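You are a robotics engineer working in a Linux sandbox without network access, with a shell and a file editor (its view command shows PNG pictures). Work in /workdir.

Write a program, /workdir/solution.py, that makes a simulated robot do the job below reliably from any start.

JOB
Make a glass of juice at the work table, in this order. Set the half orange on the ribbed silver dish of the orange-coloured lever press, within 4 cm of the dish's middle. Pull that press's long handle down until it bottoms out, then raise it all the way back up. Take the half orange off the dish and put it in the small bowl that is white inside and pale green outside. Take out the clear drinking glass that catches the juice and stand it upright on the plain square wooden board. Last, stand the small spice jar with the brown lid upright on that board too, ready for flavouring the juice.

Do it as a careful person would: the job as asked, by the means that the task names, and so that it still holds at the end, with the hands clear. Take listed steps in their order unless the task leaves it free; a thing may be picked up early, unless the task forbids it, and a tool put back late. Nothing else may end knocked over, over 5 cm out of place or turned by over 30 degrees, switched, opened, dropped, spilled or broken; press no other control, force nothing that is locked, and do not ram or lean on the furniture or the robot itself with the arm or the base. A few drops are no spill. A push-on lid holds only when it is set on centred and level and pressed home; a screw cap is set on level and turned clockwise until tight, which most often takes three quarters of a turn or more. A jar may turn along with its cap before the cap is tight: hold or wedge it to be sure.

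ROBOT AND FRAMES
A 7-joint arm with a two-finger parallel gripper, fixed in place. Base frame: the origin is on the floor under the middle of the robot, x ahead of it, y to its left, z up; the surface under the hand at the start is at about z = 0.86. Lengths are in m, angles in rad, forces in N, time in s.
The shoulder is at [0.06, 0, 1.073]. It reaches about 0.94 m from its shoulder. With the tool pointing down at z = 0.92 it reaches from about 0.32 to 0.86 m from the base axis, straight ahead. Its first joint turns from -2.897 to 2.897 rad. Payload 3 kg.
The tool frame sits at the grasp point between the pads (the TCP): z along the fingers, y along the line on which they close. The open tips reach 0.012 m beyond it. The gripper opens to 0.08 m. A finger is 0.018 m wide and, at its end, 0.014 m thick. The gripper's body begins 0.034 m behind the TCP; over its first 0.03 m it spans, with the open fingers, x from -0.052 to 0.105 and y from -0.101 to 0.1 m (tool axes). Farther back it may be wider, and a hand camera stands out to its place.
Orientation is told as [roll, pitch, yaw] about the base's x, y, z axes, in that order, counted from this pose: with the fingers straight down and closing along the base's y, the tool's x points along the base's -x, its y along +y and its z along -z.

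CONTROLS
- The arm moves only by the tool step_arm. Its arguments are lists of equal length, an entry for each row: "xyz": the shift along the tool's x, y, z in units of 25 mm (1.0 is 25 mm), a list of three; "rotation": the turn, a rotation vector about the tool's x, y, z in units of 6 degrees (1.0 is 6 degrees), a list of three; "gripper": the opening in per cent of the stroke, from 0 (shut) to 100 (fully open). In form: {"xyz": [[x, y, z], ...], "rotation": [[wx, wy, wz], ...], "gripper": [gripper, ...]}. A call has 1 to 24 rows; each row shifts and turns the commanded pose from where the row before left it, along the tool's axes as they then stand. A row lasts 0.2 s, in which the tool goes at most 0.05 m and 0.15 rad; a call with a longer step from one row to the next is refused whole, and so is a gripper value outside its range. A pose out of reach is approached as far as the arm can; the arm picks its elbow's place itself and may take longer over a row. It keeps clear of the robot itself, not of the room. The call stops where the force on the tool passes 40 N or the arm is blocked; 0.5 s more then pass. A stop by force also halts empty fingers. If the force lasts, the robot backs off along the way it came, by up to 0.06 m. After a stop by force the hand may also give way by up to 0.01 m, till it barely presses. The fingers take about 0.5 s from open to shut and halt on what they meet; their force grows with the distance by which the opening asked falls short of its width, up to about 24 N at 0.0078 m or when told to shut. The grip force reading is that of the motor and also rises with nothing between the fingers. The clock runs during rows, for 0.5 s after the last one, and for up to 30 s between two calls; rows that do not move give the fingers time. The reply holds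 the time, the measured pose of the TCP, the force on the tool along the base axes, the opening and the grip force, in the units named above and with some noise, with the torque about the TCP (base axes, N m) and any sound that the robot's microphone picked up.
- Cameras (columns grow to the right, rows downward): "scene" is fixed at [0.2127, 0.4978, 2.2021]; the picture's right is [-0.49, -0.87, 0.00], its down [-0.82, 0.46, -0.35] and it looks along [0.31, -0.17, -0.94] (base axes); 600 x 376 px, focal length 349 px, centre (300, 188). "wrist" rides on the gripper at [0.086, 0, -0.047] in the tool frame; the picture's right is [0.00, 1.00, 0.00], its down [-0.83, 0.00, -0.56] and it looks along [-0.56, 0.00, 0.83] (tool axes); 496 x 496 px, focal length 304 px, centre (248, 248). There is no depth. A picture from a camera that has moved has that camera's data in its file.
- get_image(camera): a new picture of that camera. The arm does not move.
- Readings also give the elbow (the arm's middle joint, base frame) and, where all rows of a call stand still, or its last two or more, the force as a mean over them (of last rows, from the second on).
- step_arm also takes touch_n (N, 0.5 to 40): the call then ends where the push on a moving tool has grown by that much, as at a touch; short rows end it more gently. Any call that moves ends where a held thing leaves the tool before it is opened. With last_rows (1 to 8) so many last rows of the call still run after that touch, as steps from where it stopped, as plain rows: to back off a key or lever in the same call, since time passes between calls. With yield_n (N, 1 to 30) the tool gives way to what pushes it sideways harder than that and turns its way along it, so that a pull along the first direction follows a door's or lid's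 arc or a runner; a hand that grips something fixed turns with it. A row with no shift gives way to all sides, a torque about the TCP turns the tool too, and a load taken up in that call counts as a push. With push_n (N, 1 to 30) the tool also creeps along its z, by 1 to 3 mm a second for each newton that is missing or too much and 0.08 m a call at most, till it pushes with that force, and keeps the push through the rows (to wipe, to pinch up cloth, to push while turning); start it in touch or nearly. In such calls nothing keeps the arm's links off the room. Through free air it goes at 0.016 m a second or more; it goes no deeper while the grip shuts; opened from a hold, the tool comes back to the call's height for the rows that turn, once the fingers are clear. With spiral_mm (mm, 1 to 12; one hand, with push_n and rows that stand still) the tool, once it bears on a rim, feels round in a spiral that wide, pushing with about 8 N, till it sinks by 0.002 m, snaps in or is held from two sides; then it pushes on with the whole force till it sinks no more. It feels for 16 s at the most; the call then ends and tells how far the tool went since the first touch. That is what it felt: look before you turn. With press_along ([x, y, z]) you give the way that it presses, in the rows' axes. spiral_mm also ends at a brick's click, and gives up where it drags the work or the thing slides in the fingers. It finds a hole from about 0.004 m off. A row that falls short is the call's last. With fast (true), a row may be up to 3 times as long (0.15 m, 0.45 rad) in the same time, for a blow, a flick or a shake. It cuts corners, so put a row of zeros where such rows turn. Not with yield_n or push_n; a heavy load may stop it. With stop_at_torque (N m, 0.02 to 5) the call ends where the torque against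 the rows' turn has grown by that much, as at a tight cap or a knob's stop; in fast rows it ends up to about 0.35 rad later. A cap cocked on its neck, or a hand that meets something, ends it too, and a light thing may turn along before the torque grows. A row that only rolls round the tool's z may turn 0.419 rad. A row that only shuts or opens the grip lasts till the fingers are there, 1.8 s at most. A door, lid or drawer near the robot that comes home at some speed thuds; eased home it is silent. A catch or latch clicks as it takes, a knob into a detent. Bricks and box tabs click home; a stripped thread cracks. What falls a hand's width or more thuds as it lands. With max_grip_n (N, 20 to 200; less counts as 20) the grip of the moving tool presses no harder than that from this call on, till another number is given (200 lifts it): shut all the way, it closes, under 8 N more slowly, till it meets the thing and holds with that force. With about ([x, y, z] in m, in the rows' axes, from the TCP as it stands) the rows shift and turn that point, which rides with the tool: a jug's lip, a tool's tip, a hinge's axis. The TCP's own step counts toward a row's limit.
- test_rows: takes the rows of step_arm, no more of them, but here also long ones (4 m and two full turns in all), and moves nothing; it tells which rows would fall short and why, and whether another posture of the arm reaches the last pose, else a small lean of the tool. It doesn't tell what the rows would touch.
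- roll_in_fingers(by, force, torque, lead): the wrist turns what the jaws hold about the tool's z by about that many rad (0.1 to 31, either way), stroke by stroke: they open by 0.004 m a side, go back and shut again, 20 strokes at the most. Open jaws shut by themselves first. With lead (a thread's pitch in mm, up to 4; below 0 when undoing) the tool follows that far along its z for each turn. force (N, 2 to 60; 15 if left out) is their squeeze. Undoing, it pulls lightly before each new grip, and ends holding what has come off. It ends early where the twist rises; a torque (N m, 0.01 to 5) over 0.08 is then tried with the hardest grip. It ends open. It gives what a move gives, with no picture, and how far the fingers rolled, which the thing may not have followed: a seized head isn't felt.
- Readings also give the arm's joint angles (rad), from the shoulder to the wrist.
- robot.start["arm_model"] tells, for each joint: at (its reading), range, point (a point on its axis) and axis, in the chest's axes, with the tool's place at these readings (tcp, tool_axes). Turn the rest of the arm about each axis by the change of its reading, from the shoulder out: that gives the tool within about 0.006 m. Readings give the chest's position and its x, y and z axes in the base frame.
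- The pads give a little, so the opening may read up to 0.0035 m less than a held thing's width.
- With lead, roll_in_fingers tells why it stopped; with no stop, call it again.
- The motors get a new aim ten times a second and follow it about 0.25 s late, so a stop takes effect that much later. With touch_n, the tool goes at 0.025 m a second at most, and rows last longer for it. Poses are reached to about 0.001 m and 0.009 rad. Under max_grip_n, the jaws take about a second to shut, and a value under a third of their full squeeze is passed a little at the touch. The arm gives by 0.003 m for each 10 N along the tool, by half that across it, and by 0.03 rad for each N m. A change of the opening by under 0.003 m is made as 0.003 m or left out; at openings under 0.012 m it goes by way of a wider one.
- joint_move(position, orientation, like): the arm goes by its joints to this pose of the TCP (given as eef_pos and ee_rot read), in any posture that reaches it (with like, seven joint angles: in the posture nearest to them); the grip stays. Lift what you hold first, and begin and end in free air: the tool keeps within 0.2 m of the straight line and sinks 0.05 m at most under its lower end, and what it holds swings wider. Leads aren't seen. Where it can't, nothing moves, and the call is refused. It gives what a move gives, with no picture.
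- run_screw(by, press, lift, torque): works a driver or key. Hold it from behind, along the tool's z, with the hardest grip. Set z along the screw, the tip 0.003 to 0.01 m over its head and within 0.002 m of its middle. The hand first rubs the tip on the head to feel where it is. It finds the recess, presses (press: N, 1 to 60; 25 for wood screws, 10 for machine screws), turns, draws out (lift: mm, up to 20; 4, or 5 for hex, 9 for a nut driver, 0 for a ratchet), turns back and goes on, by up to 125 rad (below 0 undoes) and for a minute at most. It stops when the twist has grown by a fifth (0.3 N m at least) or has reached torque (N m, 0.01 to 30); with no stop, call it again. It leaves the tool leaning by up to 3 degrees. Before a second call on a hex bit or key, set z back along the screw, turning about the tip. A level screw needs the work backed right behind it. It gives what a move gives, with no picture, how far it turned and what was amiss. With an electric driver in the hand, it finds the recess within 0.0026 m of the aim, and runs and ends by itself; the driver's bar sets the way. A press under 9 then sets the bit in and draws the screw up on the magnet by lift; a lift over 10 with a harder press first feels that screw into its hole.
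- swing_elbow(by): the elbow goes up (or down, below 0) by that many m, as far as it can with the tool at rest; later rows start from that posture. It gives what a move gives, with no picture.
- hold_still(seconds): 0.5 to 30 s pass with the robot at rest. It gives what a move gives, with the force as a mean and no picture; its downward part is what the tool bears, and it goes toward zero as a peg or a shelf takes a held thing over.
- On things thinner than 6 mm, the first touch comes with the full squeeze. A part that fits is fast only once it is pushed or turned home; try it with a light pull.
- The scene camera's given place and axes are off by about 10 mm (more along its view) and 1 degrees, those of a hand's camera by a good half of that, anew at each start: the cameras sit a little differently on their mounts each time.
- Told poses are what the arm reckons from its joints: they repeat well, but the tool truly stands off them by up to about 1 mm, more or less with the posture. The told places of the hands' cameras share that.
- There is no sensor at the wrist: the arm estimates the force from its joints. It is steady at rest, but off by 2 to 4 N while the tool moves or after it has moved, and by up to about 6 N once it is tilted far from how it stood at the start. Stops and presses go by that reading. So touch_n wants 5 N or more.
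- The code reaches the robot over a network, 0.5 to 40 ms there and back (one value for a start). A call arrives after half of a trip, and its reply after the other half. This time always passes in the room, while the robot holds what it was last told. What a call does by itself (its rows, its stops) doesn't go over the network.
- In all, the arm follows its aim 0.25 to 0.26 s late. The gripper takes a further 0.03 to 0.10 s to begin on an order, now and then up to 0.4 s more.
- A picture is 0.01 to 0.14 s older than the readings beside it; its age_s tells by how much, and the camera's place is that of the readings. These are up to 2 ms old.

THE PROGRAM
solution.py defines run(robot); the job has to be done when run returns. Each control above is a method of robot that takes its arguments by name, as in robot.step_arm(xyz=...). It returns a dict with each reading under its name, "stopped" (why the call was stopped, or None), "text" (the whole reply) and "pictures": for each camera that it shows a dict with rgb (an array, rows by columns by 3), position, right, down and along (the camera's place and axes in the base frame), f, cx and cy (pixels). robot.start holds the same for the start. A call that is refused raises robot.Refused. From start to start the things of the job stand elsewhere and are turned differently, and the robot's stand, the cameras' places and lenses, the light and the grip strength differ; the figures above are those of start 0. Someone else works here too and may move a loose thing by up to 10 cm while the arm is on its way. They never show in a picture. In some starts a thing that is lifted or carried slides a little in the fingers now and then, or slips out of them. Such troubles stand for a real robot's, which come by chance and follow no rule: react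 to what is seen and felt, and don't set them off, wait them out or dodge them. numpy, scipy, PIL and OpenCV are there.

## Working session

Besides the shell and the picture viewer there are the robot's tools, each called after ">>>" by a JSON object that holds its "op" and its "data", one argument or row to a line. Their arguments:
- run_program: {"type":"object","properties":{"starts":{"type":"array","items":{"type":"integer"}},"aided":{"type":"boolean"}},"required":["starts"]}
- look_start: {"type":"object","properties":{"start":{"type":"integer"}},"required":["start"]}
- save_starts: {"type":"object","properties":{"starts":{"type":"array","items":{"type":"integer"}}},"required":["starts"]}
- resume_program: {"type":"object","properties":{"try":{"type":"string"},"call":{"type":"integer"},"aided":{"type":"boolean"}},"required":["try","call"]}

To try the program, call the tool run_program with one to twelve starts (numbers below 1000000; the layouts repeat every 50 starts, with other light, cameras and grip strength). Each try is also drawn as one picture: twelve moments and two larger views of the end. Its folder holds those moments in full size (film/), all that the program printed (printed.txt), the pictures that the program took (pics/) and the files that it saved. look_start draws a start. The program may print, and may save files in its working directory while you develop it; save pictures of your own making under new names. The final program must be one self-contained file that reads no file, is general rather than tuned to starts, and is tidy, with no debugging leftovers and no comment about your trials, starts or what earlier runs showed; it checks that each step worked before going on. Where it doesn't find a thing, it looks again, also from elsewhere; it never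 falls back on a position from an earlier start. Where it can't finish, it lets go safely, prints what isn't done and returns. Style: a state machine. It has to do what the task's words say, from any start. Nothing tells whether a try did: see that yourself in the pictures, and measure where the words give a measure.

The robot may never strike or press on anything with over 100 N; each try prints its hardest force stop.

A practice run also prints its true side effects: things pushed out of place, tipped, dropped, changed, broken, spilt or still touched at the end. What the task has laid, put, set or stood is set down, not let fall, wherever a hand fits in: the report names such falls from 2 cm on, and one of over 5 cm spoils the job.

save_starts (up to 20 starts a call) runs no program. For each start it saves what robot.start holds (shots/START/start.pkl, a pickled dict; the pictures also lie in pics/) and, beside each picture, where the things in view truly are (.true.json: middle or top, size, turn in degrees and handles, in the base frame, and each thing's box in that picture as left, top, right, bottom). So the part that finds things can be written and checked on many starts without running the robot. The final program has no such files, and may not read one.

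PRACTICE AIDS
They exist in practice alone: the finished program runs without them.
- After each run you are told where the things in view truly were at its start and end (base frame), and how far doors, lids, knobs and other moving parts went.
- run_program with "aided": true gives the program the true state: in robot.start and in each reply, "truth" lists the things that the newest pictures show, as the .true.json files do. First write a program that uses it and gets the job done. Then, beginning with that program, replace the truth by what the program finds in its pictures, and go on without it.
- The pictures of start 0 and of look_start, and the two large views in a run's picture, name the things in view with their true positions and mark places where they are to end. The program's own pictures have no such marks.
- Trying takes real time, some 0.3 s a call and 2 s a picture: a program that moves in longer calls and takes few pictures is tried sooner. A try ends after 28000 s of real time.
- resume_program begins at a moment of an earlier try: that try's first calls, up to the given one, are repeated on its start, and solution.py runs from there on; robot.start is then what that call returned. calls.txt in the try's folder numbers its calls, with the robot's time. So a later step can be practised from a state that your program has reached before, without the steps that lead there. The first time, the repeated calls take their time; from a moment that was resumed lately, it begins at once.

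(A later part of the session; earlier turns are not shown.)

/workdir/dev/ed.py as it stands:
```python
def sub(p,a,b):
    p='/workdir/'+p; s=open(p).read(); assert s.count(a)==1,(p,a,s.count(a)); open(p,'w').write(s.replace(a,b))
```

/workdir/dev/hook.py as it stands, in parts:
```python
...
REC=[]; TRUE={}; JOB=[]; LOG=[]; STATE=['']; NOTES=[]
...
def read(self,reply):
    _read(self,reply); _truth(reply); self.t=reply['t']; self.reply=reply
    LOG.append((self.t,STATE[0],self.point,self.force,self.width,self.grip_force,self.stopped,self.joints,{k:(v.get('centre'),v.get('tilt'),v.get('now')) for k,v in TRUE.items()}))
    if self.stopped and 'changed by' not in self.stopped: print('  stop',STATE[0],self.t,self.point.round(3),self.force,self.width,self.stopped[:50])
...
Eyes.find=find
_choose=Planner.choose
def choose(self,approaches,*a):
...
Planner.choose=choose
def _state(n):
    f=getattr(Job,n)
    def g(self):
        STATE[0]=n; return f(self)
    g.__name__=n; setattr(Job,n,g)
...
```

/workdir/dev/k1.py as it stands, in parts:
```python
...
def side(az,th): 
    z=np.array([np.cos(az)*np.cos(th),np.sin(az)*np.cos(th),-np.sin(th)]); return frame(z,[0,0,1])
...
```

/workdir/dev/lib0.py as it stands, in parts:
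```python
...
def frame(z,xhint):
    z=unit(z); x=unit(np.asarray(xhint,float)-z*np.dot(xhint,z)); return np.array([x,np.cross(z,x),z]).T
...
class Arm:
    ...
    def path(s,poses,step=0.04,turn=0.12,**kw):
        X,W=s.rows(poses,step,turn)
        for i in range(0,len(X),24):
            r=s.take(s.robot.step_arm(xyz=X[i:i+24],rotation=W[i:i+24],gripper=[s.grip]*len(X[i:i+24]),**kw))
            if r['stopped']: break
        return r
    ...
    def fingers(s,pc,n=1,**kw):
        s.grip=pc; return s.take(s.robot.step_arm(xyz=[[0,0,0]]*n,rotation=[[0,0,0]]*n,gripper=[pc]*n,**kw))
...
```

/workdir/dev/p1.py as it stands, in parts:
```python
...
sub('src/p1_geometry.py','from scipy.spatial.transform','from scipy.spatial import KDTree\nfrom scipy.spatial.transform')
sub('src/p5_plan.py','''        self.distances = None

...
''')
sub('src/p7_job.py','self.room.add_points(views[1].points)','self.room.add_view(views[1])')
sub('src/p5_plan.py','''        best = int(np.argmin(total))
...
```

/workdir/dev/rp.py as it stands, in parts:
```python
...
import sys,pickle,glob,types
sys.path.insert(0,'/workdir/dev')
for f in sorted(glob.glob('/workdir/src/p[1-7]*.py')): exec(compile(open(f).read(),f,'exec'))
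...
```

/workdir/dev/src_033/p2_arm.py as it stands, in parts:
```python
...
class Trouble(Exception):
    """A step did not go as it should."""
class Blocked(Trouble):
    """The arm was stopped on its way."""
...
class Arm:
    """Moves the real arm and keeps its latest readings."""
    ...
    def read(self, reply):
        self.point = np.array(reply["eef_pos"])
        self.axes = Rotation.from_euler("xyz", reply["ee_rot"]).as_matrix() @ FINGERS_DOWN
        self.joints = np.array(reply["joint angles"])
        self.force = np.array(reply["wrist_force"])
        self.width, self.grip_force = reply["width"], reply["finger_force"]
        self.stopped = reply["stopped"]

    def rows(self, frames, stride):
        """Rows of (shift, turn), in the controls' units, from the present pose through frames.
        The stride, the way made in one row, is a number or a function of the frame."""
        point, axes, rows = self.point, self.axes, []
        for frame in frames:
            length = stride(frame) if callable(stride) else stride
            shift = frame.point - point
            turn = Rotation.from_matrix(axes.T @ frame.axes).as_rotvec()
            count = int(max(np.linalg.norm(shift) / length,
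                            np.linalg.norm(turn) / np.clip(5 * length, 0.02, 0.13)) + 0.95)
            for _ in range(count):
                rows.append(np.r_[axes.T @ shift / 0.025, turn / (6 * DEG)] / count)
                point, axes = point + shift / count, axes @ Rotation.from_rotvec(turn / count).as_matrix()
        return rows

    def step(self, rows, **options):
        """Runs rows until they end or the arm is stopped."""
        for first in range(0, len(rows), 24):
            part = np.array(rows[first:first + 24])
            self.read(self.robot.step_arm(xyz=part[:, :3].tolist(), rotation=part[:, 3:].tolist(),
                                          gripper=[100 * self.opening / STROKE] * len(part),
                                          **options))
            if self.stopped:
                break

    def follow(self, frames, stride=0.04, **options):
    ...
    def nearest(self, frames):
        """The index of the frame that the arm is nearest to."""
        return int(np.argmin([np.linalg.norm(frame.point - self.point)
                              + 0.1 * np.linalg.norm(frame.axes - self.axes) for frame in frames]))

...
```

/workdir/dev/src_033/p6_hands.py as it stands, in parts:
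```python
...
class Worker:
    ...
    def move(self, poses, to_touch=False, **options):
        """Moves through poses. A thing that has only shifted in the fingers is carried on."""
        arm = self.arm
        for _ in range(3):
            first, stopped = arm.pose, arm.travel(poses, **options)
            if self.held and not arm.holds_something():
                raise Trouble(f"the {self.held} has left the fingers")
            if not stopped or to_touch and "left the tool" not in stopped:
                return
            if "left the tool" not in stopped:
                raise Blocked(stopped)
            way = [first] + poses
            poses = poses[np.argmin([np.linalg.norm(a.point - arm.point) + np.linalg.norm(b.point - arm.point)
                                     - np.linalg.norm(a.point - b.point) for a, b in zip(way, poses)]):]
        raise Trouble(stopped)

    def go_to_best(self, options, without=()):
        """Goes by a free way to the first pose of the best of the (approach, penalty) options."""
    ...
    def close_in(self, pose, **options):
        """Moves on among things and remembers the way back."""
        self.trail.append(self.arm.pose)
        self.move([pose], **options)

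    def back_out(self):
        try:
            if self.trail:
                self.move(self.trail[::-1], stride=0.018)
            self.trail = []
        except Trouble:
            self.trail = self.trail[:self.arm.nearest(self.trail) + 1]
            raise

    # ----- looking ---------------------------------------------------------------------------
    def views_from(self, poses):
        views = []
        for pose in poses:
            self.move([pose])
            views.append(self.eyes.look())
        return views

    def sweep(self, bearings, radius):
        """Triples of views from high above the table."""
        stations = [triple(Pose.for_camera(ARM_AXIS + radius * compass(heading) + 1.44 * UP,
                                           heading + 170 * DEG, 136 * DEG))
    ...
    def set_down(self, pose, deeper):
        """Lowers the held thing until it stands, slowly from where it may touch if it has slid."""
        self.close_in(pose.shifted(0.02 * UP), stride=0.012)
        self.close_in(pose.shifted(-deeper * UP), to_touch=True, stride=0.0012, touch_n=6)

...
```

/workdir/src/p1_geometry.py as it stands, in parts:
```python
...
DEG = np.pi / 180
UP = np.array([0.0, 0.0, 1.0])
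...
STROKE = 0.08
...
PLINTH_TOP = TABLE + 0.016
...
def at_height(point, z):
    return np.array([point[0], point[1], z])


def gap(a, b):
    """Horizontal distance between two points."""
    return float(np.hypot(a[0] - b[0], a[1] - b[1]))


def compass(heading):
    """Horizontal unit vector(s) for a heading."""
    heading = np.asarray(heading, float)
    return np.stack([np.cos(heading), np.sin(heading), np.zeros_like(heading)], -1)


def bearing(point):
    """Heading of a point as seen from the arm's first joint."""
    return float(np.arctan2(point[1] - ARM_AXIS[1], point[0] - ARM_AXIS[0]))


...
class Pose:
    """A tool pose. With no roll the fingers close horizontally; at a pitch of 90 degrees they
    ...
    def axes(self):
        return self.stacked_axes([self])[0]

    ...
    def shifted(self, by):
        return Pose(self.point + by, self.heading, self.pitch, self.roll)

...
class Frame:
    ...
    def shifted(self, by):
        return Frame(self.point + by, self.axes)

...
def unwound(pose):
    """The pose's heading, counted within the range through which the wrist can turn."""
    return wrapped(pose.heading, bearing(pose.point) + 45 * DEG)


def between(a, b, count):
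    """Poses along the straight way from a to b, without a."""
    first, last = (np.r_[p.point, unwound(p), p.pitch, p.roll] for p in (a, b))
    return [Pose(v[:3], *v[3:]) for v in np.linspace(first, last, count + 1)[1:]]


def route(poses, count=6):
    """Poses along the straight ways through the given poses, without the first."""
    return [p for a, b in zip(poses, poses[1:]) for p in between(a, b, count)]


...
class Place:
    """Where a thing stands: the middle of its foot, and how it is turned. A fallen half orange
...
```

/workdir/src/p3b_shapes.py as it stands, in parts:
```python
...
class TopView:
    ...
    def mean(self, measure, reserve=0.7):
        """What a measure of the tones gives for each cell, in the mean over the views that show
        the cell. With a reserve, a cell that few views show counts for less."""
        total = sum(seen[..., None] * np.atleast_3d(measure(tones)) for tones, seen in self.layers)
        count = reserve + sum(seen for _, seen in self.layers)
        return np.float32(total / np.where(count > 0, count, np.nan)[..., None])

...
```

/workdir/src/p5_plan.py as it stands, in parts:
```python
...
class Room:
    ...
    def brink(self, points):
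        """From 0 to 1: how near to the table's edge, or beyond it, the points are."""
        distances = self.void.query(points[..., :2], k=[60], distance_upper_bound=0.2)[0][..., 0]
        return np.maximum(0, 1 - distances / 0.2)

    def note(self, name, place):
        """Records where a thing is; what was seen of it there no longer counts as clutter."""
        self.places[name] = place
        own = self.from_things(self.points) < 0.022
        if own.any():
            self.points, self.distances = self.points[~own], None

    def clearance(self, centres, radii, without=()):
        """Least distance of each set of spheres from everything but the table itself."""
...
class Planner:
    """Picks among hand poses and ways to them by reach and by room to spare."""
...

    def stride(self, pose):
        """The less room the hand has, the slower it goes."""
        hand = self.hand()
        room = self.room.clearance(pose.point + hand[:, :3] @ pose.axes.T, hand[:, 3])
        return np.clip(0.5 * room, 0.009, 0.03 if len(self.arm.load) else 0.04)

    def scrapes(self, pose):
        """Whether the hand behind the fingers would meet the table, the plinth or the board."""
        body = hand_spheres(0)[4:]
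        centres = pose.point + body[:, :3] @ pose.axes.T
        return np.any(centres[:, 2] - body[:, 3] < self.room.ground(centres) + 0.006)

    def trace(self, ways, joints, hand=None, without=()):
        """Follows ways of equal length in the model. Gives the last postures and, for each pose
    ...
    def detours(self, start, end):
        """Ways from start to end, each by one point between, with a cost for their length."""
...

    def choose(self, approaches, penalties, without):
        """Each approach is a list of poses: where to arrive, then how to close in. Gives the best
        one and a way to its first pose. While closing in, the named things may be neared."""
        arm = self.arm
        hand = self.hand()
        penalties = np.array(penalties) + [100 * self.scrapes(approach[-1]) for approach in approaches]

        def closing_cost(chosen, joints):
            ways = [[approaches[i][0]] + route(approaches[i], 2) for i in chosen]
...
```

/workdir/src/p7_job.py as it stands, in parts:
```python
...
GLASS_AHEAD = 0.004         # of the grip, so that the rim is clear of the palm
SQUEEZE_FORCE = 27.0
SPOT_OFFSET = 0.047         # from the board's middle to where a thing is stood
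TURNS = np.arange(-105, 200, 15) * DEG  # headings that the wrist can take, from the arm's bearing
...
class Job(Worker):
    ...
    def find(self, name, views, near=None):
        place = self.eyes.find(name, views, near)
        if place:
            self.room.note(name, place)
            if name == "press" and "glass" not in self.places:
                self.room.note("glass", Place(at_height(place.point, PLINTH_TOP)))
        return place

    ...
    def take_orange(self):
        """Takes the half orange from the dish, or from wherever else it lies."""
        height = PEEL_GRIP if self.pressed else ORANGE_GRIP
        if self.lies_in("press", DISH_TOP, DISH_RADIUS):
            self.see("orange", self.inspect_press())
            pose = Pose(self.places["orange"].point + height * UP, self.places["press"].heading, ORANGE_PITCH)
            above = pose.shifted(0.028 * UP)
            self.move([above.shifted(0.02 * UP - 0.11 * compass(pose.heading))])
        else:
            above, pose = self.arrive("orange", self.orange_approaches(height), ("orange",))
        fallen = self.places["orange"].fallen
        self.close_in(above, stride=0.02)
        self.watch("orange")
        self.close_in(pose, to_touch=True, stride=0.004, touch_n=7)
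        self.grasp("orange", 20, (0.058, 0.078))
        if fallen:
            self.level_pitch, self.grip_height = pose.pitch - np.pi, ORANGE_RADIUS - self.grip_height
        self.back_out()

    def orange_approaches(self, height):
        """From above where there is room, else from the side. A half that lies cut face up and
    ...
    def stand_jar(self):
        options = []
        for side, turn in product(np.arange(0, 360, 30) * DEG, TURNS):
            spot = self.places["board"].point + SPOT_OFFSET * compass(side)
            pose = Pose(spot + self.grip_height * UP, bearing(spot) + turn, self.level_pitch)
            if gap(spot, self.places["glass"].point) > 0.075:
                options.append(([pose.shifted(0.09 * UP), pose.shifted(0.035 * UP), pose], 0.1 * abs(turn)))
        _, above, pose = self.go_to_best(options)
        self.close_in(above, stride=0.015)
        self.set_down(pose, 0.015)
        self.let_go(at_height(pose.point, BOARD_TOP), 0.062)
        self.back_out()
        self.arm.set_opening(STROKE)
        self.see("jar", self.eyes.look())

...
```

```bash
cd /workdir && cat dev/ed.py && cat > /tmp/e.py <<'E'
import sys; sys.path.insert(0,'/workdir/dev')
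from ed import sub
sub('src/p2_arm.py','''        self.stopped = reply["stopped"]
''','''        self.short = "out of reach" in reply["text"]
        self.stopped = "a pose is out of reach" if self.short else reply["stopped"]
''')
sub('src/p2_arm.py','''    def rows(self, frames, stride):
        """Rows of (shift, turn), in the controls' units, from the present pose through frames.
        The stride, the way made in one row, is a number or a function of the frame."""
''','''    def rows(self, frames, stride=None):
        """Rows of (shift, turn), in the controls' units, from the present pose through frames.
        The stride, the way made in one row, is a number or a function of the frame; without it
        there is one row to a frame."""
''')
sub('src/p2_arm.py','''            count = int(max(np.linalg.norm(shift) / length,
                            np.linalg.norm(turn) / np.clip(5 * length, 0.02, 0.13)) + 0.95)
''','''            count = 1 if length is None else int(0.95 + max(
                np.linalg.norm(shift) / length, np.linalg.norm(turn) / np.clip(5 * length, 0.02, 0.13)))
''')
sub('src/p2_arm.py','''    def step(self, rows, **options):
        """Runs rows until they end or the arm is stopped."""
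        for first in range(0, len(rows), 24):
            part = np.array(rows[first:first + 24])
            self.read(self.robot.step_arm(xyz=part[:, :3].tolist(), rotation=part[:, 3:].tolist(),
                                          gripper=[100 * self.opening / STROKE] * len(part),
                                          **options))
            if self.stopped:
                break
''','''    def arguments(self, rows):
        rows = np.array(rows)
        return dict(xyz=rows[:, :3].tolist(), rotation=rows[:, 3:].tolist(),
                    gripper=[100 * self.opening / STROKE] * len(rows))

    def reaches(self, frames):
        """Whether the arm could go through the frames, as its own controller reckons."""
        return "fall short" not in self.robot.test_rows(**self.arguments(self.rows(frames)))["text"]

    def step(self, rows, **options):
        """Runs rows until they end or the arm is stopped."""
        for first in range(0, len(rows), 24):
            self.read(self.robot.step_arm(**self.arguments(rows[first:first + 24]), **options))
            if self.stopped:
                break
''')
s=open('/workdir/src/p5_plan.py').read()
i=s.index('    def choose(self')
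s=s[:i]+'''    def closing_costs(self, approaches, joints, without):
        """What it costs, in strain and in lack of room, to close in by each approach."""
        ways = [approach[:1] + route(approach, 2) for approach in approaches]
        _, strain, clear = self.trace(ways, joints, self.hand(), without)
        return strain.max(0) + self.crowding(clear).max(0)

    def best_ways(self, approach, without):
        """The few best ways to an approach, as pairs of cost and poses."""
        arm, hand = self.arm, self.hand()
        corners, lengths = self.detours(arm.pose, approach[0])
        ways = [between(arm.pose, c[0], 2) + route(c[:3], 7) + between(c[2], c[3], 3) for c in corners]
        joints, strain, clear = self.trace(ways, np.tile(arm.joints, (len(ways), 1)), hand)
        here = self.trace([[arm.pose]], arm.joints[None], hand)[2].min()
        crowding = self.crowding(np.where(clear < here - 0.001, clear, np.maximum(clear, 0)))
        costs = lengths + strain.max(0) + crowding.max(0) + crowding.mean(0)
        costs += self.closing_costs([approach] * len(ways), joints, without)
        if len(arm.load):  # things are carried over the table, not past its edge
            costs += 3 * self.room.brink(np.array([[pose.point for pose in way] for way in ways])).mean(1)
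        return [(costs[i], ways[i]) for i in np.argsort(costs)[:3]]

    def choose(self, approaches, penalties, without):
        """Each approach is a list of poses: where to arrive, then how to close in. Gives the best
        one and a way to its first pose. While closing in, the named things may be neared."""
        arm = self.arm
        penalties = np.array(penalties) + [100 * self.scrapes(approach[-1]) for approach in approaches]
        joints = self.trace([between(arm.pose, approach[0], 6) for approach in approaches],
                            np.tile(arm.joints, (len(approaches), 1)))[0]
        order = np.argsort(penalties + self.closing_costs(approaches, joints, without))
        for favourites in (order[:4], order[4:10], order[10:20]):
            plans = [(cost + penalties[i], approaches[i], way)
                     for i in favourites for cost, way in self.best_ways(approaches[i], without)]
            for cost, approach, way in sorted(plans, key=lambda plan: plan[0]):
                if cost < 100 and arm.reaches(way + approach[1:] + approach[-2::-1]):
                    return approach, way
        raise Trouble("there is no free way within reach")
'''
open('/workdir/src/p5_plan.py','w').write(s)
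sub('src/p5_plan.py','''    def stride(self, pose):
        """The less room the hand has, the slower it goes."""
        hand = self.hand()
        room = self.room.clearance(pose.point + hand[:, :3] @ pose.axes.T, hand[:, 3])
        return np.clip(0.5 * room, 0.009, 0.03 if len(self.arm.load) else 0.04)
''','''    def room_at(self, pose):
        hand = self.hand()
        return self.room.clearance(pose.point + hand[:, :3] @ pose.axes.T, hand[:, 3])

    def stride(self, pose):
        """The less room the hand has, the slower it goes."""
        return np.clip(0.5 * self.room_at(pose), 0.009, 0.03 if len(self.arm.load) else 0.04)
''')
sub('src/p5_plan.py','''        self.places[name] = place
        own =''','''        if name == "press" and gap(*(self.places.get(n, place).point for n in ("glass", "press"))) < 0.02:
            self.places["glass"] = Place(at_height(place.point, PLINTH_TOP))  # it stands in the press
        self.places[name] = place
        own =''')
sub('src/p7_job.py','''            if name == "press" and "glass" not in self.places:
                self.room.note("glass", Place(at_height(place.point, PLINTH_TOP)))
''','')
sub('src/p6_hands.py','''            if not stopped or to_touch and "left the tool" not in stopped:
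                return
            if "left the tool" not in stopped:
                raise Blocked(stopped)
''','''            if not stopped:
                return
            if "left the tool" not in stopped:
                if to_touch and not arm.short:
                    return
                raise Blocked(stopped)
''')
sub('src/p6_hands.py','''            self.trail = self.trail[:self.arm.nearest(self.trail) + 1]
            raise
''','''            self.trail = self.trail[:self.arm.nearest(self.trail) + 1]
            if self.arm.short:
                self.step_aside()
            raise

    def step_aside(self):
        """Where the way back is out of reach, moves it and the hand a little to one side."""
        poses = [self.arm.pose.shifted(0.03 * (UP + compass(side))) for side in np.arange(0, 360, 45) * DEG]
        for pose in sorted(poses, key=self.planner.room_at, reverse=True):
            if self.arm.reaches([pose]):
                self.trail = [back.shifted(at_height(pose.point - self.arm.point, 0)) for back in self.trail]
                self.move([pose], stride=0.004, touch_n=8)
                return
''')
sub('src/p6_hands.py','''        """Lowers the held thing until it stands, slowly from where it may touch if it has slid."""
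        self.close_in(pose.shifted(0.02 * UP), stride=0.012)
''','''        """Lowers the held thing until it stands, which is early if it has slid in the fingers."""
        self.close_in(pose.shifted(0.02 * UP), to_touch=True, stride=0.004, touch_n=7)
        if self.arm.stopped:
            self.move([self.arm.pose.shifted(0.005 * UP)], stride=0.004)
''')
sub('src/p7_job.py','''        self.back_out()

    def stand_jar(self):''','''        slide = -JAR_SLIDE * Pose(jar.point, 0.0, self.level_pitch).axes[2]
        self.arm.load = np.r_[self.arm.load, self.arm.load + [*slide, 0]]
        self.back_out()

    def stand_jar(self):''')
sub('src/p7_job.py','''                options.append(([pose.shifted(0.09 * UP), pose.shifted(0.035 * UP), pose], 0.1 * abs(turn)))
        _, above, pose = self.go_to_best(options)
        self.close_in(above, stride=0.015)
        self.set_down(pose, 0.015)
''','''                options.append(([pose.shifted(0.09 * UP), pose], 0.1 * abs(turn)))
        _, pose = self.go_to_best(options)
        self.set_down(pose, 0.015)
''')
sub('src/p7_job.py','''SQUEEZE_FORCE = 27.0
''','''JAR_SLIDE = 0.04            # that the jar may sink in the fingers before its lid holds it
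SQUEEZE_FORCE = 27.0
''')
s=open('/workdir/dev/hook.py').read()
i=s.index('_choose=Planner.choose'); j=s.index('def _state(n)')
s=s[:i]+'''_choose=Planner.choose; _best=Planner.best_ways; _reaches=Arm.reaches; COSTS={}; TESTS=[]
def best_ways(self,*a):
    r=_best(self,*a); COSTS.update({id(w):c for c,w in r}); return r
Planner.best_ways=best_ways
class _Spy:
    def __init__(s,r): s._r=r
    def test_rows(s,**k):
        r=s._r.test_rows(**k); TESTS.append(r['text']); return r
def reaches(self,frames):
    r=self.robot; self.robot=_Spy(r)
    try: return _reaches(self,frames)
    finally: self.robot=r
Arm.reaches=reaches
def choose(self,approaches,*a):
    TESTS.clear(); t0=_time.process_time()
    try: r=_choose(self,approaches,*a)
    finally:
        if len(TESTS)>1 or TESTS and 'fall' in TESTS[0]: print('  tests',STATE[0],len(TESTS),TESTS[0][17:110])
    p=r[0][0]; c=COSTS[id(r[1])]; NOTES.append((len(REC)-1,STATE[0],'plan',(round((unwound(p)-bearing(p.point))/DEG),round(p.pitch/DEG)),round(_time.process_time()-t0,1),round(c,1)))
    if c>8: print('  ',*NOTES[-1])
    return r
Planner.choose=choose
'''+s[j:]
open('/workdir/dev/hook.py','w').write(s)
E
python /tmp/e.py && bash dev/mk.sh dev
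```

```text
def sub(p,a,b):
    p='/workdir/'+p; s=open(p).read(); assert s.count(a)==1,(p,a,s.count(a)); open(p,'w').write(s.replace(a,b))
```

>>> {"op": "run_program", "data": {
  "starts": [20,9,2,48],
  "aided": true
}}

```text
start 20: the program ran to its end; ended at 344 s after 202 calls; force stops 0; side effects: none; picture: runs/037_start20/film.png
truly, at the start (base frame, m): orange half middle [0.317, 0.091, 0.878], turned -6.0 degrees; citrus press dish top [0.605, 0.18, 1.029], turned -90.0 degrees; citrus press lever middle [0.726, 0.18, 1.212], turned to -0.0 degrees (shut 0.0, open 106.0); muesli bowl middle [0.791, 0.091, 0.89], turned 180.0 degrees; juice glass middle [0.605, 0.18, 0.924], turned 90.0 degrees; fruit board top [0.336, 0.634, 0.871], turned 3.0 degrees; spice jar middle [0.298, -0.106, 0.903], turned -58.0 degrees
truly, at the end (base frame, m): orange half middle [0.793, 0.094, 0.9], turned -179.0 degrees; citrus press dish top [0.606, 0.181, 1.029], turned -91.0 degrees; citrus press lever middle [0.727, 0.18, 1.212], turned to -0.0 degrees (shut 0.0, open 106.0); muesli bowl middle [0.791, 0.091, 0.89], turned 180.0 degrees; juice glass middle [0.353, 0.68, 0.92], turned 145.0 degrees; fruit board top [0.336, 0.634, 0.871], turned 3.0 degrees; spice jar middle [0.334, 0.59, 0.915], turned -149.0 degrees; walnut middle [0.578, 0.484, 0.88], turned 90.0 degrees; walnut middle [0.584, 0.444, 0.88], turned 91.0 degrees; lid middle [0.334, 0.59, 0.954], turned -149.0 degrees; walnut middle [0.623, 0.44, 0.881], turned 90.0 degrees; walnut middle [0.631, 0.478, 0.878], turned 80.0 degrees; walnut middle [0.578, 0.396, 0.881], turned 90.0 degrees; nut tray middle [0.6, 0.44, 0.87], turned 90.0 degrees; walnut middle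 [0.614, 0.394, 0.877], turned 98.0 degrees; waffle plate middle [0.615, 0.63, 0.869], turned 90.0 degrees
truly, parts that move: citrus press lever turns from 0 (shut) to 106 (open) degrees: -0 at the start, -0 to 96.5 on the way, -0 at the end; oat flaker crank turns from 0 (shut) to 360 (open) degrees: 0 at the start, 0 to 0 on the way, 0 at the end; churn crank turns from 0 (shut) to 360 (open) degrees: -0 at the start, -0 to -0 on the way, -0 at the end; nutcracker lever turns from 0 (shut) to 106 (open) degrees: -0 at the start, -0 to -0 on the way, -0 at the end; churn paddle turns from 0 (shut) to 360 (open) degrees: -0 at the start, -0 to -0 on the way, -0 at the end
  tests take_orange 4  row 22, 23 (row 22: the arm would meet the robot's body; short by 0.03 m and 0.0 rad; anothe
  stop load_press 84.1 [0.455 0.179 1.169] [ 0.3  1.9 -0.5] 0.0801 a pose is out of reach
  stop squeeze 85.4 [0.455 0.179 1.169] [ 0.3  2.  -0.6] 0.0801 a pose is out of reach
  stop squeeze 148.2 [0.456 0.177 1.171] [ 1.2  1.4 -0.8] 0.0801 a pose is out of reach
  stop take_orange 149.4 [0.456 0.177 1.171] [ 1.1  1.5 -0.8] 0.0801 a pose is out of reach
   23 fill_bowl watch bowl 0.76 1
   29 stand_glass see board 1.0 1
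stand_glass: the board is not where it was
   32 search find board 1.27 1 
   42 final_check see board 0.99 2
final_check: the board is not where it was
   45 search find board 0.0 -1 
   48 search find board 1.08 11

start 9: the program ran to its end; ended at 284 s after 159 calls; force stops 0; side effects: none; picture: runs/037_start9/film.png
truly, at the start (base frame, m): orange half middle [0.293, 0.305, 0.878], turned 92.0 degrees; citrus press dish top [0.605, 0.33, 1.029], turned -90.0 degrees; citrus press lever middle [0.726, 0.33, 1.212], turned to -0.0 degrees (shut 0.0, open 106.0); muesli bowl middle [0.631, 0.163, 0.89], turned 76.0 degrees; juice glass middle [0.605, 0.33, 0.924], turned 90.0 degrees; fruit board top [0.382, 0.694, 0.871], turned 178.0 degrees; spice jar middle [0.349, 0.144, 0.903], turned 136.0 degrees
truly, at the end (base frame, m): orange half middle [0.631, 0.162, 0.9], turned 151.0 degrees; citrus press dish top [0.605, 0.33, 1.029], turned -90.0 degrees; citrus press lever middle [0.726, 0.33, 1.212], turned to -0.0 degrees (shut 0.0, open 106.0); muesli bowl middle [0.631, 0.162, 0.89], turned 76.0 degrees; juice glass middle [0.391, 0.739, 0.92], turned 166.0 degrees; fruit board top [0.382, 0.694, 0.871], turned 177.0 degrees; spice jar middle [0.347, 0.655, 0.915], turned 6.0 degrees; lid middle [0.347, 0.655, 0.954], turned 6.0 degrees; fruit board middle [0.382, 0.694, 0.866], turned 177.0 degrees; walnut middle [0.578, 0.634, 0.88], turned 90.0 degrees; walnut middle [0.584, 0.594, 0.88], turned 91.0 degrees; walnut middle [0.578, 0.546, 0.881], turned 90.0 degrees; nut tray middle [0.6, 0.59, 0.87], turned 90.0 degrees; walnut middle [0.623, 0.59, 0.881], turned 90.0 degrees
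truly, parts that move: citrus press lever turns from 0 (shut) to 106 (open) degrees: -0 at the start, -0 to 96.4 on the way, -0 at the end; oat flaker crank turns from 0 (shut) to 360 (open) degrees: 0 at the start, 0 to 0 on the way, 0 at the end; churn crank turns from 0 (shut) to 360 (open) degrees: -0 at the start, -0 to -0 on the way, -0 at the end; nutcracker lever turns from 0 (shut) to 106 (open) degrees: -0 at the start, -0 to -0 on the way, -0 at the end; churn paddle turns from 0 (shut) to 360 (open) degrees: -0 at the start, -0 to -0 on the way, -0 at the end
  stop load_press 89.2 [0.456 0.332 1.169] [-0.2  2.2 -1.5] 0.08 a pose is out of reach
  stop squeeze 90.8 [0.456 0.332 1.169] [-0.4  1.9 -1.9] 0.08 a pose is out of reach
  stop squeeze 150.7 [0.457 0.33  1.17 ] [-0.8  0.9  0.7] 0.08 a pose is out of reach
  stop take_orange 151.8 [0.457 0.33  1.17 ] [-0.9  0.9  0.7] 0.08 a pose is out of reach
   29 stand_glass see board 1.37 11

start 2: the program ran to its end; ended at 276 s after 155 calls; force stops 0; side effects: none; picture: runs/037_start2/film.png
truly, at the start (base frame, m): orange half middle [0.3, 0.206, 0.878], turned -1.0 degrees; citrus press dish top [0.605, 0.28, 1.029], turned -90.0 degrees; citrus press lever middle [0.726, 0.28, 1.212], turned to -0.0 degrees (shut 0.0, open 106.0); muesli bowl middle [0.801, 0.091, 0.89], turned -22.0 degrees; juice glass middle [0.605, 0.28, 0.924], turned 90.0 degrees; fruit board top [0.372, 0.567, 0.871], turned 24.0 degrees; spice jar middle [0.597, 0.138, 0.903], turned 118.0 degrees
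truly, at the end (base frame, m): orange half middle [0.801, 0.091, 0.9], turned 81.0 degrees; citrus press dish top [0.605, 0.28, 1.029], turned -90.0 degrees; citrus press lever middle [0.726, 0.28, 1.212], turned to -0.0 degrees (shut 0.0, open 106.0); muesli bowl middle [0.801, 0.091, 0.89], turned -22.0 degrees; juice glass middle [0.402, 0.615, 0.92], turned 161.0 degrees; fruit board top [0.372, 0.567, 0.871], turned 24.0 degrees; spice jar middle [0.38, 0.526, 0.915], turned 102.0 degrees; lid middle [0.38, 0.526, 0.954], turned 102.0 degrees; walnut middle [0.584, 0.544, 0.88], turned 91.0 degrees; walnut middle [0.578, 0.584, 0.88], turned 90.0 degrees; fruit board middle [0.372, 0.567, 0.866], turned 24.0 degrees; walnut middle [0.578, 0.496, 0.881], turned 90.0 degrees; walnut middle [0.623, 0.54, 0.881], turned 90.0 degrees; walnut middle [0.614, 0.494, 0.877], turned 98.0 degrees; nut tray middle [0.6, 0.54, 0.87], turned 90.0 degrees; walnut middle [0.631, 0.578, 0.878], turned 80.0 degrees
truly, parts that move: citrus press lever turns from 0 (shut) to 106 (open) degrees: -0 at the start, -0 to 96.4 on the way, -0 at the end; oat flaker crank turns from 0 (shut) to 360 (open) degrees: 0 at the start, 0 to 0 on the way, 0 at the end; churn crank turns from 0 (shut) to 360 (open) degrees: -0 at the start, -0 to -0 on the way, -0 at the end; nutcracker lever turns from 0 (shut) to 106 (open) degrees: -0 at the start, -0 to -0 on the way, -0 at the end; churn paddle turns from 0 (shut) to 360 (open) degrees: -0 at the start, -0 to -0 on the way, -0 at the end
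   14 survey find board 1.21 10 
  stop load_press 88.8 [0.456 0.282 1.169] [-1.  1.  0.] 0.08 a pose is out of reach
  stop squeeze 90.5 [0.456 0.282 1.169] [1.4 0.5 0.1] 0.08 a pose is out of reach
  stop squeeze 150.9 [0.456 0.282 1.171] [0.7 0.8 0.5] 0.08 a pose is out of reach
   19 squeeze lever  2 0
  stop take_orange 152.0 [0.456 0.282 1.171] [0.6 0.9 0.6] 0.08 a pose is out of reach
   29 stand_glass see board 1.19 10
   36 final_check see board 1.09 10

start 48: the program ran to its end; ended at 286 s after 160 calls; force stops 0; side effects: none; picture: runs/037_start48/film.png
truly, at the start (base frame, m): orange half middle [0.29, 0.172, 0.878], turned 143.0 degrees; citrus press dish top [0.605, 0.23, 1.029], turned -90.0 degrees; citrus press lever middle [0.726, 0.23, 1.212], turned to -0.0 degrees (shut 0.0, open 106.0); muesli bowl middle [0.637, -0.152, 0.89], turned 62.0 degrees; juice glass middle [0.605, 0.23, 0.924], turned 90.0 degrees; fruit board top [0.356, 0.573, 0.871], turned -151.0 degrees; spice jar middle [0.378, -0.132, 0.903], turned 146.0 degrees
truly, at the end (base frame, m): orange half middle [0.636, -0.152, 0.899], turned -174.0 degrees; citrus press dish top [0.606, 0.233, 1.029], turned -92.0 degrees; citrus press lever middle [0.727, 0.23, 1.212], turned to -0.0 degrees (shut 0.0, open 106.0); muesli bowl middle [0.637, -0.152, 0.89], turned 62.0 degrees; juice glass middle [0.381, 0.618, 0.92], turned 163.0 degrees; fruit board top [0.356, 0.573, 0.871], turned -151.0 degrees; spice jar middle [0.362, 0.528, 0.915], turned -146.0 degrees; lid middle [0.362, 0.528, 0.954], turned -146.0 degrees; fruit board middle [0.356, 0.573, 0.866], turned -151.0 degrees; walnut middle [0.578, 0.534, 0.88], turned 90.0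 degrees; walnut middle [0.584, 0.494, 0.88], turned 91.0 degrees; walnut middle [0.578, 0.446, 0.881], turned 90.0 degrees; walnut middle [0.623, 0.49, 0.881], turned 90.0 degrees; nut tray middle [0.6, 0.49, 0.87], turned 90.0 degrees; walnut middle [0.631, 0.528, 0.878], turned 80.0 degrees; walnut middle [0.614, 0.444, 0.877], turned 98.0 degrees
truly, parts that move: citrus press lever turns from 0 (shut) to 106 (open) degrees: -0 at the start, -0 to 97.3 on the way, -0 at the end; oat flaker crank turns from 0 (shut) to 360 (open) degrees: 0 at the start, 0 to 0 on the way, 0 at the end; churn crank turns from 0 (shut) to 360 (open) degrees: -0 at the start, -0 to -0 on the way, -0 at the end; nutcracker lever turns from 0 (shut) to 106 (open) degrees: -0 at the start, -0 to -0 on the way, -0 at the end; churn paddle turns from 0 (shut) to 360 (open) degrees: -0 at the start, -0 to -0 on the way, -0 at the end
  stop load_press 92.7 [0.456 0.231 1.169] [ 0.   1.3 -0.7] 0.0801 a pose is out of reach
  stop squeeze 93.8 [0.456 0.231 1.169] [-0.1  1.4 -0.6] 0.0801 a pose is out of reach
  stop squeeze 155.5 [0.456 0.23  1.17 ] [-1.4  1.6  0.5] 0.0801 a pose is out of reach
  stop take_orange 156.6 [0.456 0.23  1.17 ] [-1.6  1.6  0.5] 0.0801 a pose is out of reach
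   36 final_check see board 1.08 8
```

```bash
cd /workdir && sed -n '/^class TopView/,$p' src/p3b_shapes.py; cat dev/r34.py
```

```text
class TopView:
    """Views laid onto a level plane, to be searched for a shape of the given radius."""
    CELL = 0.003

    def __init__(self, views, middle, span, radius):
        self.half = int(radius / self.CELL) + 4
        counts = [int(reach / self.CELL) + self.half for reach in span]
        self.lines = [at + self.CELL * np.arange(-n, n + 1) for at, n in zip(middle, counts)]
        plane = np.stack(np.meshgrid(*self.lines, middle[2:], indexing="ij"), -1)[:, :, 0]
        self.layers = [view.at(view.tones, view.project(plane)) for view in views]
        self.middles = self.beside(plane, np.zeros(3))
        # The offsets of the cells round a middle, of which stencils are made.
        self.x, self.y = self.CELL * np.mgrid[-self.half:self.half + 1, -self.half:self.half + 1]

    def mean(self, measure, reserve=0.7):
        """What a measure of the tones gives for each cell, in the mean over the views that show
        the cell. With a reserve, a cell that few views show counts for less."""
        total = sum(seen[..., None] * np.atleast_3d(measure(tones)) for tones, seen in self.layers)
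        count = reserve + sum(seen for _, seen in self.layers)
        return np.float32(total / np.where(count > 0, count, np.nan)[..., None])

    def beside(self, image, offset):
        """For each middle: the image's value at an offset from it."""
        x, y = self.half + np.rint(offset[:2] / self.CELL).astype(int)
        return image[x:x - 2 * self.half or None, y:y - 2 * self.half or None]

    @staticmethod
    def under(image, stencil):
        """For each middle: the image's mean under a stencil."""
        weight = np.linalg.norm(np.atleast_3d(stencil), axis=-1).sum()
        return cv2.matchTemplate(np.float32(image), np.float32(stencil / weight), cv2.TM_CCORR)


def likely_points(looks, views, foot, span, table_tone, count=3):
    """Where the colour of a round thing and even the weaker sides of its rim show best."""
    radius, _, height = looks.rim[0]
    top = TopView(views, foot + height * UP, span, radius)
    inside = np.clip(0.8 + (radius - np.hypot(top.x, top.y)) / top.CELL, 0, 1)
    border = directions(cv2.GaussianBlur(inside, (0, 0), 1), 0.3)
    edges = top.mean(lambda tones: directions(tones, 0.03))
    sides = [top.under(edges, border * (ahead >= np.abs(aside))[..., None])
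             for ahead, aside in ((top.x, top.y), (-top.x, top.y), (top.y, top.x), (-top.y, top.x))]
    colour = top.under(top.mean(lambda tones: likeness(looks.colour, tones - table_tone)), inside)
    matches, points = (np.sort(sides, 0)[:2].mean(0) + 0.1) * colour ** 2, []
    for _ in range(count):
        points.append(top.middles.reshape(-1, 3)[matches.argmax()])
        matches[np.linalg.norm(top.middles - points[-1], axis=-1) < 0.04] = -1
    return points


def plateau(top, points):
    """For each middle: by what share of the board's thickness it stands above its surroundings."""
    low = points[np.abs(points[:, 2] - TABLE - 0.004) < 0.02]
    rise = np.clip(low[:, 2] - TABLE, -0.008, 0.014) / (BOARD_TOP - TABLE)
    bins = [np.append(line, np.inf) for line in top.lines]
    count, total = (np.histogram2d(*low.T[:2], bins, weights=weights)[0] for weights in (None, rise))
    out = np.hypot(top.x, top.y)
    inner, outer = (top.under(total, zone) / (top.under(count, zone) + 0.03)
                    for zone in (out < BOARD_HALF, np.abs(out - 0.13) < 0.02))
    return inner - outer


def likely_board(views, middle, span):
    """The best place for the board and the belief in it. The board has nearly the table's colour;
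    it is told by being a little paler all along its edge, plain within, and raised."""
    top = TopView(views, at_height(middle, BOARD_TOP), span, 0.15)
    pale = cv2.GaussianBlur(top.mean(lambda tones: tones @ PALENESS, reserve=0), (9, 9), 1.6)
    busy = top.mean(lambda tones: np.linalg.norm(np.gradient(tones, axis=(0, 1)), axis=(0, -1))) > 0.055
    headings, matches = np.arange(0, 90, 4) * DEG, []
    for heading in headings:
        ways, edge = compass(heading + np.arange(4) * np.pi / 2), []
        for side, along in product(range(4), np.linspace(-0.08, 0.08, 6)):
            inner, outer = (top.beside(pale, (BOARD_HALF + out) * ways[side] + along * ways[side - 1])
                            for out in (-0.008, 0.008))
            # A step that is hidden, or too great for that from board to table, tells nothing.
            edge.append(np.interp(np.nan_to_num(inner - outer, nan=1), *PALE_STEP))
        inside = np.all([top.x * x + top.y * y < BOARD_HALF - 0.012 for x, y, _ in ways], 0)
        matches.append(np.float32(np.mean(edge, 0) - 2 * top.under(busy, inside)))
    raised = plateau(top, np.concatenate([view.points for view in views]))
    matches = np.array(matches) + 0.5 * np.minimum(raised, 0.6)
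    expected = np.maximum(0, 1 - np.linalg.norm((top.middles - middle)[..., :2], axis=-1) / 0.03)
    best = np.unravel_index((matches + 0.1 * expected).argmax(), matches.shape)
    return Place(top.middles[best[1:]], headings[best[0]]), matches[best] / 0.77
from rp import *
import time
B=pickle.load(open('B.pkl','rb')); last=None; res={}
for d,st,ks,P,p,h in B:
    if st=='survey': continue
    if d!=last: R=Run(d); last=d
    V=[R.view(k) for k in ks]; V[1].points=P[0].astype(float); t0=time.process_time()
    q,b=R.eyes.recheck('board',V); e=gap(q.point,p)*1000; res.setdefault('glass' if 'glass' in st else 'laden',[]).append((b,e,time.process_time()-t0))
    if b<1.05 or e>12: print(d,st,round(b,2),round(e))
for k,v in res.items(): print(k,np.median(v,0).round(2))
```

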